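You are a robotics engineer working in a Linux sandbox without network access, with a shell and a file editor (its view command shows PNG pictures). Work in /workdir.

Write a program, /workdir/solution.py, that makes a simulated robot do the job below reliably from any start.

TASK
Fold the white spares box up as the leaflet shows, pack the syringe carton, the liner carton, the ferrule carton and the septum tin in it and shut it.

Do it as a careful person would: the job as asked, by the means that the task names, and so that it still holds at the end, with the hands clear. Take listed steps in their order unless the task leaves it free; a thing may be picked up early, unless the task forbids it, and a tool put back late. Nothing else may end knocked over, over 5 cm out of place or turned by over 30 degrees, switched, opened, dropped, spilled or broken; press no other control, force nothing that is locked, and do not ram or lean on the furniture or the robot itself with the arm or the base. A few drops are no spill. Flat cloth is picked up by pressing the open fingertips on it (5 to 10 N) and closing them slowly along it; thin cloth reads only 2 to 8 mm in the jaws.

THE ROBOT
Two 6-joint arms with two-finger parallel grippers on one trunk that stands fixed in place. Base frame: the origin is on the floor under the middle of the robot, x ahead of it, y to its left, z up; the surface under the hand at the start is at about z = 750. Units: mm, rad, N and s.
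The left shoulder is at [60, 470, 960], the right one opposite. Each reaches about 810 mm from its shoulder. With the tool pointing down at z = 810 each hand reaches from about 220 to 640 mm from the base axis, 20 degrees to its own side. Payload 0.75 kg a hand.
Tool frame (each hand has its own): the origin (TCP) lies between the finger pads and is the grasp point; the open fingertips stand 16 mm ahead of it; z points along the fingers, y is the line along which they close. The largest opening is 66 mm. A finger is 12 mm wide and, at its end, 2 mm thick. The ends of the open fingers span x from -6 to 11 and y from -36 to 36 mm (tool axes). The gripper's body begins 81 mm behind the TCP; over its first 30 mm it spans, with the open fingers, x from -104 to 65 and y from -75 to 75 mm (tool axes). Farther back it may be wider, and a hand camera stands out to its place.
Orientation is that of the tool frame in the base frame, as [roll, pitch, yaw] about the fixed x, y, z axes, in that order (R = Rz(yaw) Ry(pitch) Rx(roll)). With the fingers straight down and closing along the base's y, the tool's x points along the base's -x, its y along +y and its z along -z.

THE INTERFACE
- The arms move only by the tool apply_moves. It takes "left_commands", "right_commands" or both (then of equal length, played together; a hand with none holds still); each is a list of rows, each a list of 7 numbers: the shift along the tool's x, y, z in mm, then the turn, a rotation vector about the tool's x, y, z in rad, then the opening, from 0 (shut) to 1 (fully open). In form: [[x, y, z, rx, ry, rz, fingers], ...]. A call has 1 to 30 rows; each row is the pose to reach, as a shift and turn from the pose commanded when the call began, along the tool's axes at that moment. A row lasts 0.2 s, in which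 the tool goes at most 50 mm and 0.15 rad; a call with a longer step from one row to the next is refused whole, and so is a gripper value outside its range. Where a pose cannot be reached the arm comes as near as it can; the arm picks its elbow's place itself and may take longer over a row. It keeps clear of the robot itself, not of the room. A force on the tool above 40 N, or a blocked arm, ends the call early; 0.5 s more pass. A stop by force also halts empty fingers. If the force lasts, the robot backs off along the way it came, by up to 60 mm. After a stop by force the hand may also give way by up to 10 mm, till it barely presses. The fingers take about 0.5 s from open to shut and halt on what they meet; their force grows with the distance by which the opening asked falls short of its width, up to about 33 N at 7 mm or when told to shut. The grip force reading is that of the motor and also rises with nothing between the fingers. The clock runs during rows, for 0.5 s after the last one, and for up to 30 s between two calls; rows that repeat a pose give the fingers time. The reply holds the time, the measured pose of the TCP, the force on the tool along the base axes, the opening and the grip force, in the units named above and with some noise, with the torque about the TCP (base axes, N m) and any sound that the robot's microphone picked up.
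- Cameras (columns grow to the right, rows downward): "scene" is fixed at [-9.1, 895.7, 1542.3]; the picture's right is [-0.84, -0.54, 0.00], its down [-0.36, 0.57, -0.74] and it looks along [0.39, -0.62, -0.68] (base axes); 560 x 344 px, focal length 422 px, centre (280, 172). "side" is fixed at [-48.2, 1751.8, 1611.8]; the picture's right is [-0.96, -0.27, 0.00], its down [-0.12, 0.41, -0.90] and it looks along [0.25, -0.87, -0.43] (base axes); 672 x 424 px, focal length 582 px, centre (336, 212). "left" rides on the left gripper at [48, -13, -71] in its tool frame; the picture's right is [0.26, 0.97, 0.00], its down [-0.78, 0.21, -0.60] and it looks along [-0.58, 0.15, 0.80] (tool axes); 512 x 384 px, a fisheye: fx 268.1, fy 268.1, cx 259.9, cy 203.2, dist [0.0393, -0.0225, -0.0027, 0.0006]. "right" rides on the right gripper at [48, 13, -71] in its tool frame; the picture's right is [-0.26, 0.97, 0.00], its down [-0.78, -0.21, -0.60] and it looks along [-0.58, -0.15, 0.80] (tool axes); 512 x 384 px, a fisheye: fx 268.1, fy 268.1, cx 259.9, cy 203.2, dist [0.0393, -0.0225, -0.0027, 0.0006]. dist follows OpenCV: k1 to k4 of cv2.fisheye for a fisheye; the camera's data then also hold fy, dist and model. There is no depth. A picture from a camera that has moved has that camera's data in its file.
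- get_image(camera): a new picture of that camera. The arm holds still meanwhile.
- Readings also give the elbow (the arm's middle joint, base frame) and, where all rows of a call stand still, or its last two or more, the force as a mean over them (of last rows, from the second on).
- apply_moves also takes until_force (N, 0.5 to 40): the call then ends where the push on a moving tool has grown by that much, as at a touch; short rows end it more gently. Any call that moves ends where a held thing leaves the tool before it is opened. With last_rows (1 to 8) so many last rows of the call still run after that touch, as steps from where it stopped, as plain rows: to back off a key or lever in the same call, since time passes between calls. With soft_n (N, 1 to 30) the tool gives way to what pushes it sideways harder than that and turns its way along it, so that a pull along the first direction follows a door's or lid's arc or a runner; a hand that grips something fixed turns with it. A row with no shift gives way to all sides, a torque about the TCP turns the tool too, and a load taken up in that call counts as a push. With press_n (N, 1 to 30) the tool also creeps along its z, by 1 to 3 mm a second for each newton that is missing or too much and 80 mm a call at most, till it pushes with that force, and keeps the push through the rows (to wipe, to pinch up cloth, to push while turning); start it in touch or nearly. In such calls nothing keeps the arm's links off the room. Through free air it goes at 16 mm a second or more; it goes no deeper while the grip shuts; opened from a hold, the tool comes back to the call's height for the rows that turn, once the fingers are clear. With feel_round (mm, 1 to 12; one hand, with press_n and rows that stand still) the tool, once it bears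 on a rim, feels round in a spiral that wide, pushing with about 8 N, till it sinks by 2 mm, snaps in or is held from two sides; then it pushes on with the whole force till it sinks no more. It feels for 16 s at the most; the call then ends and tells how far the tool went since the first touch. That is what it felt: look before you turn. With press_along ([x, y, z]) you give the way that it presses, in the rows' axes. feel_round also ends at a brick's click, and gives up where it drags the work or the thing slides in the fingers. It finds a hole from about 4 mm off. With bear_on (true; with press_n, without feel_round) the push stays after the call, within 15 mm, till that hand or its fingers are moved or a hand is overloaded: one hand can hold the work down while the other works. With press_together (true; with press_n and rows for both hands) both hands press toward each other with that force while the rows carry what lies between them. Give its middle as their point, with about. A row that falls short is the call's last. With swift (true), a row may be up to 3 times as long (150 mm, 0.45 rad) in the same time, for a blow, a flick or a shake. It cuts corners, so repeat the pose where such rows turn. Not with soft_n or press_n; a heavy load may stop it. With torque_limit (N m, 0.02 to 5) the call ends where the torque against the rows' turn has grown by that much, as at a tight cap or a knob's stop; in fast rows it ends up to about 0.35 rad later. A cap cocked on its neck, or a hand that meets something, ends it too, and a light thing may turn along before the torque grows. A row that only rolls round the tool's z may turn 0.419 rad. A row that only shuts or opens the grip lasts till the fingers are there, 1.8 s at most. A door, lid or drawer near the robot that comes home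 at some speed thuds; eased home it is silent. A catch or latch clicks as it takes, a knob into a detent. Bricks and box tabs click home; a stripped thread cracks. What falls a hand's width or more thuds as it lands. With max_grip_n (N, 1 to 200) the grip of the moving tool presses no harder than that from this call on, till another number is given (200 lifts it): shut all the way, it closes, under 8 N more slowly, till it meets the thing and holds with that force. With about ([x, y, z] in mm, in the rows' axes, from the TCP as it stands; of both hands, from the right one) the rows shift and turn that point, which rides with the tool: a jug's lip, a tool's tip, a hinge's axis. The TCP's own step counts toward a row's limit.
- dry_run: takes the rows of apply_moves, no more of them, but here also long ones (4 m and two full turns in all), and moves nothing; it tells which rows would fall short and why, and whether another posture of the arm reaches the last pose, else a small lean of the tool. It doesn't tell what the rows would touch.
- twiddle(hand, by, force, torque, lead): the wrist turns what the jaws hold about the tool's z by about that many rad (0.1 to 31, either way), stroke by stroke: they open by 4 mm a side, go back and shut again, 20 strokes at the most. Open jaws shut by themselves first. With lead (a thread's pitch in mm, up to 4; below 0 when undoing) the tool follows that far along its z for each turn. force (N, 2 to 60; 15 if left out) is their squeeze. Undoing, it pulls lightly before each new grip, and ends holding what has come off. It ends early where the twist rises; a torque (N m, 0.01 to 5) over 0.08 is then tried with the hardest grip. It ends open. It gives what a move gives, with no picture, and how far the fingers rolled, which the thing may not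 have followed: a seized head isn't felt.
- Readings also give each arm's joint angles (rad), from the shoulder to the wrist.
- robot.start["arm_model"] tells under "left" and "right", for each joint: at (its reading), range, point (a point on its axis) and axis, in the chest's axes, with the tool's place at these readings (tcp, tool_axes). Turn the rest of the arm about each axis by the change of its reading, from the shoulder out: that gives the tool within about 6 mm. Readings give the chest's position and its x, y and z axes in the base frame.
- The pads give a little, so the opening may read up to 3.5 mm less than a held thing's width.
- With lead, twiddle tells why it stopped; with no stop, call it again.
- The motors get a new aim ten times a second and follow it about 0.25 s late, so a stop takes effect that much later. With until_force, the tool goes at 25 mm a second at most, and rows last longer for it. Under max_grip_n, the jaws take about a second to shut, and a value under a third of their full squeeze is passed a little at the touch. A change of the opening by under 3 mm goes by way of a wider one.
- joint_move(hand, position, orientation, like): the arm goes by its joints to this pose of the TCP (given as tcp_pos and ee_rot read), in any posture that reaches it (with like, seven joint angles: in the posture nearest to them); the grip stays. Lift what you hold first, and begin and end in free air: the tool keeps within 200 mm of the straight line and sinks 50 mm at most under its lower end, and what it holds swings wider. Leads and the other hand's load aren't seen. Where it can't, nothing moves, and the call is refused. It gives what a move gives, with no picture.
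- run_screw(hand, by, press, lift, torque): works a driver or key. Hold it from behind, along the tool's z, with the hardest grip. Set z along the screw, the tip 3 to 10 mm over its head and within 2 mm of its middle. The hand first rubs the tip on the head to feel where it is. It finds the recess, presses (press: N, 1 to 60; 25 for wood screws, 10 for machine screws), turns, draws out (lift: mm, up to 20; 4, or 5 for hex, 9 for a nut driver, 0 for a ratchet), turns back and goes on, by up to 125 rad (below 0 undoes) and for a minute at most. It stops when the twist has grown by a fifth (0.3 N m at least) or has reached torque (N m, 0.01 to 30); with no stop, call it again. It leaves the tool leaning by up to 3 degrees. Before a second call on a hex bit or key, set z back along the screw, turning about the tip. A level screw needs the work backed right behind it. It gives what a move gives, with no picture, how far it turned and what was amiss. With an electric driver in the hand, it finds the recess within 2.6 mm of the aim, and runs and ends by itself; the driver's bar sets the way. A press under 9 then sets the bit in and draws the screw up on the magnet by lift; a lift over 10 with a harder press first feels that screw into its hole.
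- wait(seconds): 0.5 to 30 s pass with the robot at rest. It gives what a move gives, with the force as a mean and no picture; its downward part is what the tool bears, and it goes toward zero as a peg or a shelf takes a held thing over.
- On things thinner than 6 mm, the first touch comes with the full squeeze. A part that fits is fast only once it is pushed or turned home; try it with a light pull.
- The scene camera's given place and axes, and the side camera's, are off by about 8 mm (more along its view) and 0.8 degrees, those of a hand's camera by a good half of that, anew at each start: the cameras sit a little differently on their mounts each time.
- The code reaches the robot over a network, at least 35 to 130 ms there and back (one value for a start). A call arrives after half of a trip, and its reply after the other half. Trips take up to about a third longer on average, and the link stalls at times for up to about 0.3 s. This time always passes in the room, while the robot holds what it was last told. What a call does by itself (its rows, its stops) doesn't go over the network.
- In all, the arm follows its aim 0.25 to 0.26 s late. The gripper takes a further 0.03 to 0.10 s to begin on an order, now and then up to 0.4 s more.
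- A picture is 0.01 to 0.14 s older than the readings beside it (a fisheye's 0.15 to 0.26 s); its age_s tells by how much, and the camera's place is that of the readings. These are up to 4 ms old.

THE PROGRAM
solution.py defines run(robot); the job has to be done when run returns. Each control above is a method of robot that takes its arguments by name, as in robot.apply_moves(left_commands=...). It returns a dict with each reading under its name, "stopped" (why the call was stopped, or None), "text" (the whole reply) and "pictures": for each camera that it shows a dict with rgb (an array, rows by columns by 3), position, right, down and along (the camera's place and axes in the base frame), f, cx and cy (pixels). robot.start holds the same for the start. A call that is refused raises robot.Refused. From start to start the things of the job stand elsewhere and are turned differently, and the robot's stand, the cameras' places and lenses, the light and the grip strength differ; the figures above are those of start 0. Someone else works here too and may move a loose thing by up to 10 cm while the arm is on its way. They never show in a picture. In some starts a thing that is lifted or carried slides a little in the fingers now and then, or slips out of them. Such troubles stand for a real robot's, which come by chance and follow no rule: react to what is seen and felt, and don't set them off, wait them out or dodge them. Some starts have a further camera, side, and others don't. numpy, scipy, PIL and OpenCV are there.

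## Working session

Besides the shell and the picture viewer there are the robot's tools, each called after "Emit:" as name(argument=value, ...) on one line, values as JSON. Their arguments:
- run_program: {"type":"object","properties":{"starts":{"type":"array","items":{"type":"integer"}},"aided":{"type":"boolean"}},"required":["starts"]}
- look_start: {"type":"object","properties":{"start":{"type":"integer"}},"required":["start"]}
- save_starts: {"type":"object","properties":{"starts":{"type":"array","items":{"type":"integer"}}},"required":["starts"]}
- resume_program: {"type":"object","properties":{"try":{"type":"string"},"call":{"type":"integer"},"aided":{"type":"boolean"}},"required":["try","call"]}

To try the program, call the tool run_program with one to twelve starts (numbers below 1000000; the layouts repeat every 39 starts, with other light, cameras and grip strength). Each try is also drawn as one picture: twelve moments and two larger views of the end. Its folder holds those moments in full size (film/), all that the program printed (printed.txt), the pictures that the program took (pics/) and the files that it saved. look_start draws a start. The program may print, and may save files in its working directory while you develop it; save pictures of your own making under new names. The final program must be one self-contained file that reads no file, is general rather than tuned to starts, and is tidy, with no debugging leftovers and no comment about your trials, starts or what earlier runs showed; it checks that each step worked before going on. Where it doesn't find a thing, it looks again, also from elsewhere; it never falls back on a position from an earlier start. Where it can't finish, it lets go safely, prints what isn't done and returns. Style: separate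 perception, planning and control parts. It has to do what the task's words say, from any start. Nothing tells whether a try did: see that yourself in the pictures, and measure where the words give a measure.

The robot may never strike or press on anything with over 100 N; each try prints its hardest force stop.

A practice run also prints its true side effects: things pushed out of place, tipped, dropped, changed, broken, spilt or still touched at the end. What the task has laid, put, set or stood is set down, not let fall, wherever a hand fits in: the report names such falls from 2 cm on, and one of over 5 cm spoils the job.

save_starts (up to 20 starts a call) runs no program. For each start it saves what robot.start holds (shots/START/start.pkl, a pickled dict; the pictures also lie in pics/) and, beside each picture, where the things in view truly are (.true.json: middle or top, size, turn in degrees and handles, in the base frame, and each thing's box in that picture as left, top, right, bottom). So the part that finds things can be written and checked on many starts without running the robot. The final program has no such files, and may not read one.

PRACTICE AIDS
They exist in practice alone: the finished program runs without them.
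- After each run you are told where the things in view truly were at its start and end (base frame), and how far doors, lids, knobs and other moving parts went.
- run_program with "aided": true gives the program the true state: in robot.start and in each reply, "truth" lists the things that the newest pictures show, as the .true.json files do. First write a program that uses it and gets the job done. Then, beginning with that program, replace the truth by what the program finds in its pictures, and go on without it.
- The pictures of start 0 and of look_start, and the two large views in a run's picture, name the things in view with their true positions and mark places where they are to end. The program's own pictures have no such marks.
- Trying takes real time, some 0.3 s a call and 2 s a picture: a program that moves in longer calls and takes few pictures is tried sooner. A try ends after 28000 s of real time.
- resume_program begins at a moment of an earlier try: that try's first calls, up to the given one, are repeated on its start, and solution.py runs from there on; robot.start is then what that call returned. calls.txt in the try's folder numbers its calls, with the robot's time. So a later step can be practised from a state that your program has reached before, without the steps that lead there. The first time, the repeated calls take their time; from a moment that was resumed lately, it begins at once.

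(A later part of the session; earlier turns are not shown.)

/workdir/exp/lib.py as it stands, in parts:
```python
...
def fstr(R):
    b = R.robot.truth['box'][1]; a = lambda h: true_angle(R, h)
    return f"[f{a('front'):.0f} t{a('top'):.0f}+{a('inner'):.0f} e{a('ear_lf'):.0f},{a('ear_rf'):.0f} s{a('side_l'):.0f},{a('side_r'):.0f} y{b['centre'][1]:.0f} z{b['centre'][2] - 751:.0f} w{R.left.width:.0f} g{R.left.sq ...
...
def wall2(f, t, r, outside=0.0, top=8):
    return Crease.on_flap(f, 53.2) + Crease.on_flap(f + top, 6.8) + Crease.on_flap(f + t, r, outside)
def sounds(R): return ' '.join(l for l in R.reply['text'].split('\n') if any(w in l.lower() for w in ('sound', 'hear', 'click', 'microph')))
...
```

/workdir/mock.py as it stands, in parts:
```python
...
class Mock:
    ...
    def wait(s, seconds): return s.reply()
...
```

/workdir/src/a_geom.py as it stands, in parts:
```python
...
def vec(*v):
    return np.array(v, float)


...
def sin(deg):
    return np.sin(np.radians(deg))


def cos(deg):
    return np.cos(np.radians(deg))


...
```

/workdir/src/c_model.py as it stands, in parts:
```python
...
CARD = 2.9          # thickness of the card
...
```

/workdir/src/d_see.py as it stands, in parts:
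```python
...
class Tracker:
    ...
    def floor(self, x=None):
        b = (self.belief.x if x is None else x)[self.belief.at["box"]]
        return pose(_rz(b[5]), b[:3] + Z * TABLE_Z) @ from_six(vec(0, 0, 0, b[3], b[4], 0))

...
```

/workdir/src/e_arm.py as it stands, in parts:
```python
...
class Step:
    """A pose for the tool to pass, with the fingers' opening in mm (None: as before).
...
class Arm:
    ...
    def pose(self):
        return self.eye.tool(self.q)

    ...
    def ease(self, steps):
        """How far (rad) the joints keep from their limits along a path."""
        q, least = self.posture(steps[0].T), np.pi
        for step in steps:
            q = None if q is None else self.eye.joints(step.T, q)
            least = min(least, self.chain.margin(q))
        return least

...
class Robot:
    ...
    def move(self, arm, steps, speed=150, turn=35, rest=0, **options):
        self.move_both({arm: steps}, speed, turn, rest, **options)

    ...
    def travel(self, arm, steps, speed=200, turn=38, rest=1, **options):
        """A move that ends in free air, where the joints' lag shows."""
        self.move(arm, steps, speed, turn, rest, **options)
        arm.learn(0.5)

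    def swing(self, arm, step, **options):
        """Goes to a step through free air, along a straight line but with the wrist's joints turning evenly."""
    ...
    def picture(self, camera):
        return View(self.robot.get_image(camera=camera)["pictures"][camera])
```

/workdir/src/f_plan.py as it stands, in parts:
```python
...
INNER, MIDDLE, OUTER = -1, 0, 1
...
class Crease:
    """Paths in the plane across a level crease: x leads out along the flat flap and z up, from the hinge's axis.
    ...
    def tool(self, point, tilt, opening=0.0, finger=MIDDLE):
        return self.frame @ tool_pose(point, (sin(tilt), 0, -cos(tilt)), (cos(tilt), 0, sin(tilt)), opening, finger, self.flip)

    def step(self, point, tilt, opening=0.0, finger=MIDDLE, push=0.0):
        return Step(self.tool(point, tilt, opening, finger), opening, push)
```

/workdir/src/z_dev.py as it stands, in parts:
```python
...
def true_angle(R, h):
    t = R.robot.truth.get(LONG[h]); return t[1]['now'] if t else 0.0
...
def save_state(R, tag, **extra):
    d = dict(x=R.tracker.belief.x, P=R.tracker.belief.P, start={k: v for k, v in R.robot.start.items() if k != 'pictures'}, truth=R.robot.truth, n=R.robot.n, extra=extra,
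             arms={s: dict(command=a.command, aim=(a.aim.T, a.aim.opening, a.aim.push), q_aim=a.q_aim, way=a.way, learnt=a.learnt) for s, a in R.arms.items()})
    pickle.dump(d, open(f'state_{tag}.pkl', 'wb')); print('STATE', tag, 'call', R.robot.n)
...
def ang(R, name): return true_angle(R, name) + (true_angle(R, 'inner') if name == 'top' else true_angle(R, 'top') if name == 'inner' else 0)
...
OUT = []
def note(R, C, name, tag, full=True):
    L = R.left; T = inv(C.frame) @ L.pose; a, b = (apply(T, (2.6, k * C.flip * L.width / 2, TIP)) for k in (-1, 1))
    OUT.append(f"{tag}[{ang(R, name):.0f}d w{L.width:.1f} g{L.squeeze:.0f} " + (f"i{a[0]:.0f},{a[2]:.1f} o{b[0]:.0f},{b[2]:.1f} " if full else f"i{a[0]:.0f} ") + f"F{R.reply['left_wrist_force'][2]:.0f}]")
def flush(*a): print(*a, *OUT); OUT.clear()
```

```bash
cd /workdir && cat runs/038*/more.txt; ls runs/038*/ runs/038*/film; ls exp; cat exp/e25.py
```

```text
[f51 t0+68 e87,87 s83,83 y318 z0 w65 g0 F4] [f81 t5+119 e90,90 s90,90 y319 z0 w65 g0 F5] [f90 t13+140 e90,90 s90,90 y315 z0 w19 g15 F-0] [f90 t28+133 e90,90 s90,90 y312 z0 w19 g8 F16] hard[f91 t55+123 e90,90 s90,90 y317 z1 w9 g23 F4]
STATE closed call 359
12 [f90 t45+125 e90,90 s90,90 y315 z0 w14 g3 F3] up[90d w14.3 g2 i-11,19.4 o3,19.5 F-10] [f90 t45+125 e90,90 s90,90 y315 z3 w14 g2 F-10] [f90 t50+124 e90,90 s90,90 y316 z3 w11 g10 F-6] 19[90d w9.1 g12 i-8,15.6 o1,15.6 F8] [f90 t57+122 e90,90 s90,90 y318 z0 w9 g12 F8] 14[90d w8.6 g10 i-8,14.2 o1,14.2 F15] [f90 t59+120 e90,90 s90,90 y318 z0 w9 g10 F15] 9[90d w8.7 g11 i-8,9.2 o1,9.3 F16] [f90 t60+120 e90,90 s90,90 y318 z0 w9 g11 F16] [f90 t60+119 e90,90 s90,90 y318 z0 w9 g11 F16]
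16 [f90 t48+122 e90,90 s90,90 y317 z4 w16 g4 F-2] up[90d w14.1 g2 i-11,22.5 o3,22.5 F-8] [f90 t48+124 e90,90 s90,90 y316 z9 w14 g2 F-8] [f90 t58+122 e90,90 s90,90 y318 z13 w8 g15 F-2] 19[90d w8.4 g15 i-11,11.0 o-3,10.9 F5] [f90 t59+120 e90,90 s90,90 y321 z3 w8 g15 F5] 14[90d w8.4 g15 i-12,9.4 o-4,9.3 F14] [f90 t60+120 e90,90 s90,90 y322 z1 w8 g15 F14] 9[90d w8.4 g16 i-12,7.5 o-4,7.5 F22] [f90 t60+119 e90,90 s90,90 y322 z1 w8 g16 F22] [f90 t60+119 e90,90 s90,90 y322 z1 w8 g16 F22]
20 [f90 t48+121 e90,90 s90,90 y316 z4 w17 g2 F-2] up[90d w14.0 g2 i-10,21.4 o4,21.5 F-8] [f90 t48+124 e90,90 s90,90 y314 z8 w14 g2 F-8] [f90 t58+121 e90,90 s90,90 y317 z13 w8 g19 F-0] 19[90d w8.2 g19 i-11,9.9 o-2,9.8 F4] [f90 t59+120 e90,90 s90,90 y321 z2 w8 g19 F4] 14[90d w8.2 g19 i-11,8.7 o-3,8.7 F18] [f90 t60+120 e90,90 s90,90 y321 z1 w8 g19 F18] 9[90d w8.2 g20 i-11,7.3 o-3,7.3 F22] [f90 t60+119 e90,90 s90,90 y321 z1 w8 g20 F22] [f90 t61+119 e90,90 s90,90 y321 z1 w8 g20 F22]
26 [f90 t52+120 e90,90 s90,90 y318 z5 w14 g2 F-9] up[90d w14.5 g1 i-11,20.0 o4,19.9 F-8] [f90 t52+120 e90,90 s90,90 y315 z11 w14 g1 F-8] [f90 t59+121 e90,90 s90,90 y317 z17 w8 g25 F-7] 19[90d w7.9 g25 i-11,7.9 o-4,7.8 F4] [f90 t59+120 e90,90 s90,90 y322 z4 w8 g25 F4] 14[90d w7.9 g25 i-13,4.9 o-5,4.7 F16] [f90 t60+120 e90,90 s90,90 y323 z1 w8 g25 F16] 9[90d w7.9 g25 i-13,4.6 o-5,4.5 F25] [f90 t60+119 e90,90 s90,90 y323 z1 w8 g25 F25] [f90 t61+119 e90,90 s90,90 y323 z1 w8 g25 F25]
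[f55 t33+82 e87,87 s87,87 y321 z0 w66 g0 F-8] [f52 t33+82 e87,87 s86,86 y322 z1 w66 g0 F-8]
[380, 322, 752] y4 t0 side_l=86 front=52 ear_lf=87 top=33 inner=82 ear_lb=77 side_r=86 ear_rb=83 ear_rf=87 see0.90
STATE d call 391
runs/038_start0/:
calls.txt
film
film.png
log.pkl
more.txt
pics
printed.txt
solution.py
state_closed.pkl
state_d.pkl

runs/038_start0/film:
00_660s.png
01_660s.png
02_696s.png
03_696s.png
04_696s.png
05_696s.png
06_734s.png
07_734s.png
08_734s.png
09_734s.png
10_743s.png
11_743s.png
e1.py
e10.py
e11.py
e12.py
e13.py
e14.py
e15.py
e16.py
e17.py
e18.py
e19.py
e2.py
e20.py
e21.py
e22.py
e23.py
e24.py
e25.py
e26.py
e27.py
e3.py
e4.py
e5.py
e6.py
e7.py
e8.py
e9.py
lib.py
RESUME = '/workdir/runs/035_start0/state_c.pkl'
def experiment(R):
    tr, L = R.tracker, R.left; flip = R.extra['flip']
    C = roll_in(R, flip); save_state(R, 'closed', flip=flip)
    for S, N in ((12, 24), (16, 30), (20, 34), (26, 36)):
        try:
            R.move(L, [Step(C.tool((-3.4, 0, 16), 0), 14, 0)], speed=25, rest=3, max_grip_n=200); OUT.append(fstr(R))
            R.move(L, [Step(C.tool((-3.4, 0, 22), 0), 14, 0)], speed=25, rest=1); note(R, C, 'front', 'up'); OUT.append(fstr(R))
            R.move(L, [Step(C.tool((-3.4, 0, 22), 0), 0, 0)], speed=25, rest=4, max_grip_n=S); OUT.append(fstr(R))
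            for z in (19, 14, 9):
                R.move(L, [Step(C.tool((-3.4, 0, z), 0), 0, N)], speed=20, rest=3); note(R, C, 'front', z); OUT.append(fstr(R) + sounds(R))
            R.robot.wait(seconds=5); OUT.append(fstr(R))
        except Trouble as e: OUT.append('TR ' + str(e)[:60] + fstr(R))
        flush(S)
    R.move(L, [Step(C.tool((-3.4, 0, 14), 0), 66)], speed=40, rest=3, max_grip_n=200); OUT.append(fstr(R))
    R.move(L, [Step(C.tool((-3.4, 0, 100), 0), 66)]); OUT.append(fstr(R)); flush()
    tlook(R, Crease(tr.floor(), 'front', flip).tool((0, 0, 140), 0)); flush(tr_str(R.robot))
    save_state(R, 'd', flip=flip)
```

View /workdir/start0/pics/000_scene.png

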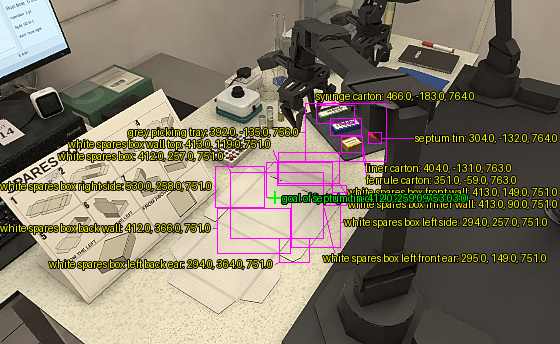

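```bash
cd /workdir && cat >> exp/lib.py <<'EOF'
def tilt_press(R, C, zo, tau=-52, force=5, pushes=(10, 18, 26)):
    L = R.left; O = vec(1.45, 0, zo); K = vec(-7, 0, 58)
    def at(t, N, dz=0):
        w = max(11, (O - K) @ vec(cos(t), 0, sin(t)) + 1.5); return Step(C.tool(O + dz * Z, t, w, OUTER), 0, N)
    print('ease', L.ease([at(t, 0) for t in np.linspace(0, tau, 6)]))
    R.move(L, [at(0, 3)], rest=3, max_grip_n=force); OUT.append(fstr(R))
    for t in np.linspace(0, tau, 5)[1:]:
        R.move(L, [at(t, 3)], turn=25, rest=1); note(R, C, 'front', f'{t:.0f}'); OUT.append(fstr(R))
    flush()
    for k, N in enumerate(pushes):
        R.move(L, [at(tau, N, -2 * (k + 1))], speed=20, rest=3); note(R, C, 'front', f'N{N}'); OUT.append(fstr(R) + sounds(R))
    flush()
EOF
cat > exp/e28.py <<'EOF'
RESUME = '/workdir/runs/038_start0/state_closed.pkl'
def experiment(R):
    tr, L = R.tracker, R.left; flip = R.extra['flip']; C = Crease(tr.floor(), 'front', flip)
    try: tilt_press(R, C, 17)
    except Trouble as e: flush('TR', e)
    R.picture('left'); R.picture('side'); save_state(R, 'p', flip=flip)
    R.move(L, [Step(L.aim.T, 66)], rest=3, max_grip_n=200); OUT.append(fstr(R))
    R.move(L, [Step(L.aim.T @ pose(None, -40 * Z), 66)]); R.move(L, [Step(pose(None, 60 * Z) @ L.aim.T, 66)]); OUT.append(fstr(R)); flush()
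EOF
./mk e28
```

```text
ok
```

Emit:
resume_program(try="038_start0", call=359, aided=true)

```text
start 0: the program ran to its end; ended at 690 s after 13 calls; force stops 0; side effects: none; picture: runs/041_start0/film.png
truly, at the start (base frame, mm): white spares box middle [412.0, 257.0, 751.0], turned 0.0 degrees; syringe carton middle [466.0, -183.0, 764.0], turned -121.0 degrees; white spares box inside top [412.0, 259.0, 753.0], turned 0.0 degrees; liner carton middle [404.0, -131.0, 763.0], turned -126.0 degrees; ferrule carton middle [351.0, -59.0, 763.0], turned -119.0 degrees; septum tin middle [304.0, -132.0, 764.0], turned -123.0 degrees; grey picking tray middle [392.0, -135.0, 756.0], turned -123.0 degrees; white spares box left side middle [294.0, 257.0, 751.0], turned to 0.0 degrees (shut 90.0, open 0.0); white spares box front wall middle [413.0, 149.0, 751.0], turned to -0.0 degrees (shut 90.0, open 0.0); white spares box left front ear middle [295.0, 149.0, 751.0], turned to -0.0 degrees (shut 90.0, open 0.0); white spares box wall top middle [413.0, 119.0, 751.0], turned to -0.0 degrees (shut 90.0, open 0.0); white spares box inner wall middle [413.0, 90.0, 751.0], turned to -0.0 degrees (shut 90.0, open 0.0); white spares box back wall middle [412.0, 366.0, 751.0], turned to -0.0 degrees (shut 90.0, open 0.0); white spares box left back ear middle [294.0, 364.0, 751.0], turned to 0.0 degrees (shut 90.0, open 0.0); headspace cap middle [605.0, -64.0, 821.0], turned -90.0 degrees; white spares box right side middle [530.0, 258.0, 751.0], turned to 0.0 degrees (shut 90.0, open 0.0)
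truly, at the end (base frame, mm): white spares box middle [386.0, 321.0, 752.0], turned 3.0 degrees; syringe carton middle [466.0, -183.0, 764.0], turned -121.0 degrees; white spares box inside top [386.0, 323.0, 753.0], turned 3.0 degrees; liner carton middle [404.0, -131.0, 763.0], turned -126.0 degrees; ferrule carton middle [351.0, -59.0, 763.0], turned -119.0 degrees; septum tin middle [304.0, -132.0, 764.0], turned -123.0 degrees; white spares box inner wall middle [391.0, 232.0, 806.0], turned to 82.0 degrees (shut 90.0, open 0.0); white spares box wall top middle [393.0, 207.0, 797.0], turned to 32.7 degrees (shut 90.0, open 0.0); white spares box front wall middle [392.0, 223.0, 773.0], turned to 52.1 degrees (shut 90.0, open 0.0); white spares box right front ear middle [454.0, 245.0, 780.0], turned to 87.1 degrees (shut 90.0, open 0.0); white spares box left front ear middle [327.0, 238.0, 780.0], turned to 87.0 degrees (shut 90.0, open 0.0); white spares box right side middle [479.0, 326.0, 778.0], turned to 86.6 degrees (shut 90.0, open 0.0); white spares box left side middle [293.0, 316.0, 778.0], turned to 86.7 degrees (shut 90.0, open 0.0); white spares box right back ear middle [445.0, 406.0, 780.0], turned to 83.3 degrees (shut 90.0, open 0.0); white spares box left back ear middle [317.0, 402.0, 780.0], turned to 76.6 degrees (shut 90.0, open 0.0); white spares box back wall middle [380.0, 429.0, 752.0], turned to -0.4 degrees (shut 90.0, open 0.0)
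truly, parts that move: white spares box left side turns from 90 (shut) to 0 (open) degrees: 0 at the start, 0 to 90.5 on the way, 86.7 at the end; white spares box front wall turns from 90 (shut) to 0 (open) degrees: -0 at the start, -0 to 90.6 on the way, 52.1 at the end; white spares box left front ear turns from 90 (shut) to 0 (open) degrees: -0 at the start, -0 to 97.5 on the way, 87 at the end; white spares box wall top turns from 90 (shut) to 0 (open) degrees: -0 at the start, -0 to 58.9 on the way, 32.7 at the end; white spares box inner wall turns from 90 (shut) to 0 (open) degrees: -0 at the start, -0 to 139.6 on the way, 82 at the end; white spares box back wall turns from 90 (shut) to 0 (open) degrees: -0 at the start, -1.9 to 0.5 on the way, -0.4 at the end; white spares box left back ear turns from 90 (shut) to 0 (open) degrees: 0 at the start, 0 to 76.6 on the way, 76.6 at the end; white spares box right side turns from 90 (shut) to 0 (open) degrees: 0 at the start, 0 to 90.5 on the way, 86.6 at the end
```

```bash
cd /workdir; cat $(ls -d runs/* | tail -1)/more.txt
```

```text
ease 0.309395511226462
[f90 t58+121 e90,90 s90,90 y317 z1 w8 g22 F7] -13[90d w8.4 g22 i-14,20.1 o-6,18.2 F2] [f90 t58+121 e90,90 s90,90 y327 z22 w8 g22 F2] -26[90d w8.4 g22 i-17,25.1 o-9,21.4 F2] [f90 t58+121 e90,90 s90,90 y327 z44 w8 g22 F2] -39[90d w8.4 g23 i-17,31.0 o-10,25.7 F2] [f90 t59+121 e90,90 s90,90 y322 z67 w8 g23 F2] -52[90d w8.4 g23 i-15,34.8 o-10,28.2 F4] [f90 t59+121 e90,90 s90,90 y311 z85 w8 g23 F4]
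N10[90d w8.4 g23 i-15,29.2 o-10,22.6 F4] [f90 t59+121 e90,90 s90,90 y310 z80 w8 g23 F4] N18[90d w8.4 g22 i-15,24.8 o-10,18.2 F4] [f90 t59+121 e90,90 s90,90 y311 z76 w8 g22 F4] N26[90d w8.4 g22 i-16,22.4 o-11,15.7 F4] [f90 t59+121 e90,90 s90,90 y312 z73 w8 g22 F4]
STATE p call 369
[f52 t33+82 e87,87 s87,87 y321 z1 w64 g0 F8] [f52 t33+82 e87,87 s87,87 y321 z1 w66 g0 F-6]
```

```bash
cd /workdir && cat >> exp/lib.py <<'EOF'
def tilt_press(R, C, zo, tau=-52, pushes=(10, 18, 26), slack=1.5):
    L = R.left; O = vec(1.45, 0, zo); K = vec(-7, 0, 58)
    def at(t, N, dz=0, ex=0):
        w = max(13, (O - K) @ vec(cos(t), 0, sin(t)) + slack); return Step(C.tool(O + dz * Z, t, w, OUTER), w - ex, N)
    R.move(L, [at(0, 3)], rest=3, max_grip_n=200); OUT.append(fstr(R))
    for t in np.linspace(0, tau, 5)[1:]:
        R.move(L, [at(t, 3, 0, -2)], turn=25, rest=1); note(R, C, 'front', f'{t:.0f}'); OUT.append(fstr(R))
    flush()
    for k, N in enumerate(pushes):
        R.move(L, [at(tau, N, -2 * (k + 1), 1.5)], speed=20, rest=3); note(R, C, 'front', f'N{N}'); OUT.append(fstr(R) + sounds(R))
    flush()
EOF
./mk e28
```

```text
ok
```

Emit:
resume_program(try="038_start0", call=359, aided=true)

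```text
start 0: the program ran to its end; ended at 693 s after 13 calls; force stops 0; side effects: none; picture: runs/042_start0/film.png
truly, at the start (base frame, mm): white spares box middle [412.0, 257.0, 751.0], turned 0.0 degrees; syringe carton middle [466.0, -183.0, 764.0], turned -121.0 degrees; white spares box inside top [412.0, 259.0, 753.0], turned 0.0 degrees; liner carton middle [404.0, -131.0, 763.0], turned -126.0 degrees; ferrule carton middle [351.0, -59.0, 763.0], turned -119.0 degrees; septum tin middle [304.0, -132.0, 764.0], turned -123.0 degrees; grey picking tray middle [392.0, -135.0, 756.0], turned -123.0 degrees; white spares box left side middle [294.0, 257.0, 751.0], turned to 0.0 degrees (shut 90.0, open 0.0); white spares box front wall middle [413.0, 149.0, 751.0], turned to -0.0 degrees (shut 90.0, open 0.0); white spares box left front ear middle [295.0, 149.0, 751.0], turned to -0.0 degrees (shut 90.0, open 0.0); white spares box wall top middle [413.0, 119.0, 751.0], turned to -0.0 degrees (shut 90.0, open 0.0); white spares box inner wall middle [413.0, 90.0, 751.0], turned to -0.0 degrees (shut 90.0, open 0.0); white spares box back wall middle [412.0, 366.0, 751.0], turned to -0.0 degrees (shut 90.0, open 0.0); white spares box left back ear middle [294.0, 364.0, 751.0], turned to 0.0 degrees (shut 90.0, open 0.0); headspace cap middle [605.0, -64.0, 821.0], turned -90.0 degrees; white spares box right side middle [530.0, 258.0, 751.0], turned to 0.0 degrees (shut 90.0, open 0.0)
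truly, at the end (base frame, mm): white spares box middle [387.0, 329.0, 751.0], turned 4.0 degrees; syringe carton middle [466.0, -183.0, 764.0], turned -121.0 degrees; white spares box inside top [387.0, 330.0, 753.0], turned 4.0 degrees; liner carton middle [404.0, -131.0, 763.0], turned -126.0 degrees; ferrule carton middle [351.0, -59.0, 763.0], turned -119.0 degrees; septum tin middle [304.0, -132.0, 764.0], turned -123.0 degrees; white spares box inner wall middle [392.0, 238.0, 809.0], turned to 81.9 degrees (shut 90.0, open 0.0); white spares box wall top middle [394.0, 214.0, 797.0], turned to 25.3 degrees (shut 90.0, open 0.0); white spares box front wall middle [393.0, 231.0, 773.0], turned to 52.1 degrees (shut 90.0, open 0.0); white spares box left front ear middle [328.0, 245.0, 780.0], turned to 87.0 degrees (shut 90.0, open 0.0); white spares box right front ear middle [455.0, 253.0, 780.0], turned to 87.1 degrees (shut 90.0, open 0.0); white spares box left side middle [294.0, 323.0, 778.0], turned to 86.6 degrees (shut 90.0, open 0.0); white spares box right side middle [480.0, 335.0, 778.0], turned to 86.6 degrees (shut 90.0, open 0.0); vial cap middle [604.0, 200.0, 782.0], turned -90.0 degrees; vial cap middle [604.0, 157.0, 782.0], turned -90.0 degrees; white spares box right back ear middle [445.0, 414.0, 780.0], turned to 83.3 degrees (shut 90.0, open 0.0)
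truly, parts that move: white spares box left side turns from 90 (shut) to 0 (open) degrees: 0 at the start, 0 to 90.5 on the way, 86.6 at the end; white spares box front wall turns from 90 (shut) to 0 (open) degrees: -0 at the start, -0 to 90.6 on the way, 52.1 at the end; white spares box left front ear turns from 90 (shut) to 0 (open) degrees: -0 at the start, -0 to 88.4 on the way, 87 at the end; white spares box wall top turns from 90 (shut) to 0 (open) degrees: -0 at the start, -0 to 55.3 on the way, 25.3 at the end; white spares box inner wall turns from 90 (shut) to 0 (open) degrees: -0 at the start, -0 to 124.6 on the way, 81.9 at the end; white spares box back wall turns from 90 (shut) to 0 (open) degrees: -0 at the start, -0.4 to 0.1 on the way, 0 at the end; white spares box left back ear turns from 90 (shut) to 0 (open) degrees: 0 at the start, 0 to 76.6 on the way, 76.6 at the end; white spares box right side turns from 90 (shut) to 0 (open) degrees: 0 at the start, 0 to 90.5 on the way, 86.6 at the end
```

```bash
cd /workdir; cat $(ls -d runs/* | tail -1)/more.txt
```

```text
[f90 t48+125 e90,90 s90,90 y318 z1 w13 g6 F2] -13[89d w21.4 g2 i-20,21.8 o1,17.0 F3] [f89 t38+121 e90,90 s90,90 y318 z1 w21 g2 F3] -26[87d w30.3 g3 i-27,30.0 o0,16.7 F2] [f87 t32+111 e90,90 s90,90 y320 z1 w30 g3 F2] -39[82d w35.9 g8 i-29,39.4 o-1,16.8 F3] [f82 t25+105 e90,90 s89,89 y323 z1 w36 g8 F3] -52[70d w42.2 g6 i-26,49.9 o-0,16.5 F5] [f70 t26+93 e90,90 s89,89 y326 z0 w42 g6 F5]
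N10[70d w38.3 g6 i-24,48.9 o-1,18.5 F13] [f70 t25+96 e90,90 s90,90 y328 z1 w38 g6 F13] N18[70d w38.9 g6 i-25,48.6 o-1,17.8 F18] [f70 t25+96 e90,90 s90,90 y328 z1 w39 g6 F18] N26[70d w39.3 g9 i-25,48.4 o-1,17.1 F23] [f70 t25+96 e90,90 s90,90 y328 z0 w39 g9 F23]
STATE p call 369
[f66 t26+94 e88,88 s89,89 y329 z0 w66 g0 F4] [f52 t25+82 e87,87 s87,87 y329 z0 w66 g0 F-6]
```

```bash
cd /workdir && cat >> exp/lib.py <<'EOF'
def roll_in(R, flip, r=24, tau=-15, z=42, hold=6):
    L = R.left; C = Crease(R.tracker.floor(), 'front', flip); f0, t0 = true_angle(R, 'front'), ang(R, 'inner')
    at = lambda f, t, out=CARD / 2 + 0.5, tau=tau: C.step(wall2(f, t, r, out), tau, 66, INNER)
    R.swing(L, Step(pose(None, 40 * Z) @ at(f0, t0).T, 66)); R.travel(L, [Step(pose(None, 10 * Z) @ at(f0, t0).T, 66)], speed=60); OUT.append(fstr(R))
    for part in (((f0, t0), (f0, t0 + 15), (f0 + 3, 100)), (((f0 + 90) / 2, 102), (92, 104)), ((92, 115), (92, 125), (92, 132))):
        R.move(L, [at(f, t) for f, t in part], speed=50); OUT.append(fstr(R))
    steps = []
    for t, ta in ((135, -8), (150, -4), (160, 0)):
        I = wall2(90, t, r, CARD / 2); w = (CARD / 2 - I[0]) / cos(ta); I[2] = max(I[2], z - 4); steps.append(C.step(I, ta, w, INNER, 3))
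    R.move(L, steps, speed=30, rest=1); OUT.append(fstr(R))
    R.move(L, [Step(C.tool((-3.4, 0, z), 0), 0, 4)], speed=40, rest=3, max_grip_n=200); note(R, C, 'front', 'hard'); OUT.append(fstr(R) + sounds(R))
    R.robot.wait(seconds=hold); OUT.append(fstr(R)); flush()
    return C
def tilt_press(R, C, z0=42, tau=-50, w=13, pushes=(14, 20, 28), N=8):
    L = R.left
    def at(t, N, dz=0, w=w):
        z = max(z0, 58 - (w - 8.45 * cos(t)) / max(1e-3, sin(-t))); return Step(C.tool(vec(1.45, 0, z + dz), t, w, OUTER), w, N)
    R.move(L, [at(0, 3, w=11)], rest=2, max_grip_n=200); OUT.append(fstr(R))
    for t in np.linspace(0, tau, 5)[1:]:
        R.move(L, [at(t, N)], turn=25, rest=1); note(R, C, 'front', f'{t:.0f}'); OUT.append(fstr(R))
    flush()
    for k, N in enumerate(pushes):
        R.move(L, [at(tau, N, -1.5 * (k + 1))], speed=20, rest=3); note(R, C, 'front', f'N{N}'); OUT.append(fstr(R) + sounds(R))
    flush()
EOF
cat > exp/e28.py <<'EOF'
RESUME = '/workdir/runs/035_start0/state_c.pkl'
def experiment(R):
    tr, L = R.tracker, R.left; flip = R.extra['flip']
    C = roll_in(R, flip); save_state(R, 'v', flip=flip)
    try: tilt_press(R, C)
    except Trouble as e: flush('TR', e)
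    R.picture('left'); save_state(R, 'p', flip=flip)
    R.move(L, [Step(pose(None, 3 * Z) @ L.aim.T, 40)], rest=3, max_grip_n=200); OUT.append(fstr(R))
    R.move(L, [Step(L.aim.T @ pose(None, -30 * Z), 40)]); R.move(L, [Step(pose(None, 60 * Z) @ L.aim.T, 66)]); OUT.append(fstr(R)); flush()
EOF
./mk e28
```

```text
ok
```

Emit:
resume_program(try="035_start0", call=350, aided=true)

```text
start 0: the program ran to its end; ended at 692 s after 20 calls; force stops 0; side effects: none; picture: runs/043_start0/film.png
truly, at the start (base frame, mm): white spares box middle [412.0, 257.0, 751.0], turned 0.0 degrees; syringe carton middle [466.0, -183.0, 764.0], turned -121.0 degrees; white spares box inside top [412.0, 259.0, 753.0], turned 0.0 degrees; liner carton middle [404.0, -131.0, 763.0], turned -126.0 degrees; ferrule carton middle [351.0, -59.0, 763.0], turned -119.0 degrees; septum tin middle [304.0, -132.0, 764.0], turned -123.0 degrees; grey picking tray middle [392.0, -135.0, 756.0], turned -123.0 degrees; white spares box left side middle [294.0, 257.0, 751.0], turned to 0.0 degrees (shut 90.0, open 0.0); white spares box front wall middle [413.0, 149.0, 751.0], turned to -0.0 degrees (shut 90.0, open 0.0); white spares box left front ear middle [295.0, 149.0, 751.0], turned to -0.0 degrees (shut 90.0, open 0.0); white spares box wall top middle [413.0, 119.0, 751.0], turned to -0.0 degrees (shut 90.0, open 0.0); white spares box inner wall middle [413.0, 90.0, 751.0], turned to -0.0 degrees (shut 90.0, open 0.0); white spares box back wall middle [412.0, 366.0, 751.0], turned to -0.0 degrees (shut 90.0, open 0.0); white spares box left back ear middle [294.0, 364.0, 751.0], turned to 0.0 degrees (shut 90.0, open 0.0); headspace cap middle [605.0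, -64.0, 821.0], turned -90.0 degrees; white spares box right side middle [530.0, 258.0, 751.0], turned to 0.0 degrees (shut 90.0, open 0.0)
truly, at the end (base frame, mm): white spares box middle [382.0, 378.0, 752.0], turned 3.0 degrees; syringe carton middle [466.0, -183.0, 764.0], turned -121.0 degrees; white spares box inside top [382.0, 380.0, 753.0], turned 3.0 degrees; liner carton middle [404.0, -131.0, 763.0], turned -126.0 degrees; ferrule carton middle [351.0, -59.0, 763.0], turned -119.0 degrees; septum tin middle [304.0, -132.0, 764.0], turned -123.0 degrees; white spares box inner wall middle [388.0, 267.0, 814.0], turned to 79.8 degrees (shut 90.0, open 0.0); white spares box wall top middle [389.0, 255.0, 790.0], turned to 1.5 degrees (shut 90.0, open 0.0); white spares box front wall middle [388.0, 277.0, 770.0], turned to 42.5 degrees (shut 90.0, open 0.0); white spares box right front ear middle [450.0, 302.0, 780.0], turned to 86.8 degrees (shut 90.0, open 0.0); white spares box left front ear middle [323.0, 295.0, 780.0], turned to 86.8 degrees (shut 90.0, open 0.0); white spares box right side middle [475.0, 383.0, 778.0], turned to 86.5 degrees (shut 90.0, open 0.0); white spares box left side middle [289.0, 373.0, 778.0], turned to 86.5 degrees (shut 90.0, open 0.0); grey picking tray middle [392.0, -135.0, 756.0], turned -123.0 degrees; headspace cap middle [605.0, 40.0, 821.0], turned -90.0 degrees; white spares box right back ear middle [441.0, 463.0, 780.0], turned to 83.4 degrees (shut 90.0, open 0.0)
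truly, parts that move: white spares box left side turns from 90 (shut) to 0 (open) degrees: 0 at the start, 0 to 90.2 on the way, 86.5 at the end; white spares box front wall turns from 90 (shut) to 0 (open) degrees: -0 at the start, -0 to 69.4 on the way, 42.5 at the end; white spares box left front ear turns from 90 (shut) to 0 (open) degrees: -0 at the start, -0 to 90 on the way, 86.8 at the end; white spares box wall top turns from 90 (shut) to 0 (open) degrees: -0 at the start, -0 to 4.9 on the way, 1.5 at the end; white spares box inner wall turns from 90 (shut) to 0 (open) degrees: -0 at the start, -0 to 113.9 on the way, 79.8 at the end; white spares box back wall turns from 90 (shut) to 0 (open) degrees: -0 at the start, -1.7 to -0 on the way, -1.7 at the end; white spares box left back ear turns from 90 (shut) to 0 (open) degrees: 0 at the start, 0 to 76.6 on the way, 76.6 at the end; white spares box right side turns from 90 (shut) to 0 (open) degrees: 0 at the start, 0 to 90.2 on the way, 86.5 at the end
```

```bash
cd /workdir; cat $(ls -d runs/* | tail -1)/more.txt
```

```text
[f51 t0+68 e87,87 s83,83 y318 z0 w65 g0 F4] [f51 t2+91 e87,87 s83,83 y319 z0 w65 g0 F-3] [f69 t4+105 e90,90 s83,83 y331 z1 w65 g0 F-1] [f67 t5+114 e88,88 s90,90 y330 z1 w66 g1 F10] [f68 t5+114 e90,90 s90,90 y329 z4 w16 g13 F24] hard[42d w0.0 g26 i-3,44.0 o-3,44.0 F1] [f42 t2+81 e87,87 s87,87 y364 z1 w0 g26 F1] [f42 t2+80 e87,87 s87,87 y364 z1 w0 g26 F1]
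STATE v call 358
[f42 t2+80 e87,87 s87,86 y373 z1 w11 g0 F3] -12[42d w13.1 g0 i-14,43.5 o-1,40.6 F3] [f42 t2+80 e87,87 s86,86 y378 z1 w13 g0 F3] -25[42d w13.1 g0 i-13,50.1 o-1,44.5 F3] [f42 t2+80 e87,87 s86,86 y378 z1 w13 g0 F3] -38[42d w13.1 g0 i-12,53.9 o-1,45.8 F2] [f42 t2+80 e87,87 s86,86 y378 z1 w13 g0 F2] -50[42d w13.1 g0 i-10,55.1 o-1,45.0 F4] [f42 t2+80 e87,87 s86,86 y378 z1 w13 g0 F4]
N14[42d w13.1 g0 i-10,52.5 o-2,42.4 F5] [f42 t2+80 e87,87 s86,86 y378 z1 w13 g0 F5] N20[42d w13.1 g0 i-10,49.8 o-1,39.7 F4] [f42 t2+80 e87,87 s86,86 y378 z1 w13 g0 F4] N28[42d w13.1 g0 i-11,45.8 o-3,35.7 F4] [f42 t2+80 e87,87 s86,86 y378 z1 w13 g0 F4]
STATE p call 367
[f42 t2+80 e87,87 s86,86 y378 z1 w40 g0 F-7] [f42 t2+80 e87,87 s86,86 y378 z1 w66 g0 F-7]
```

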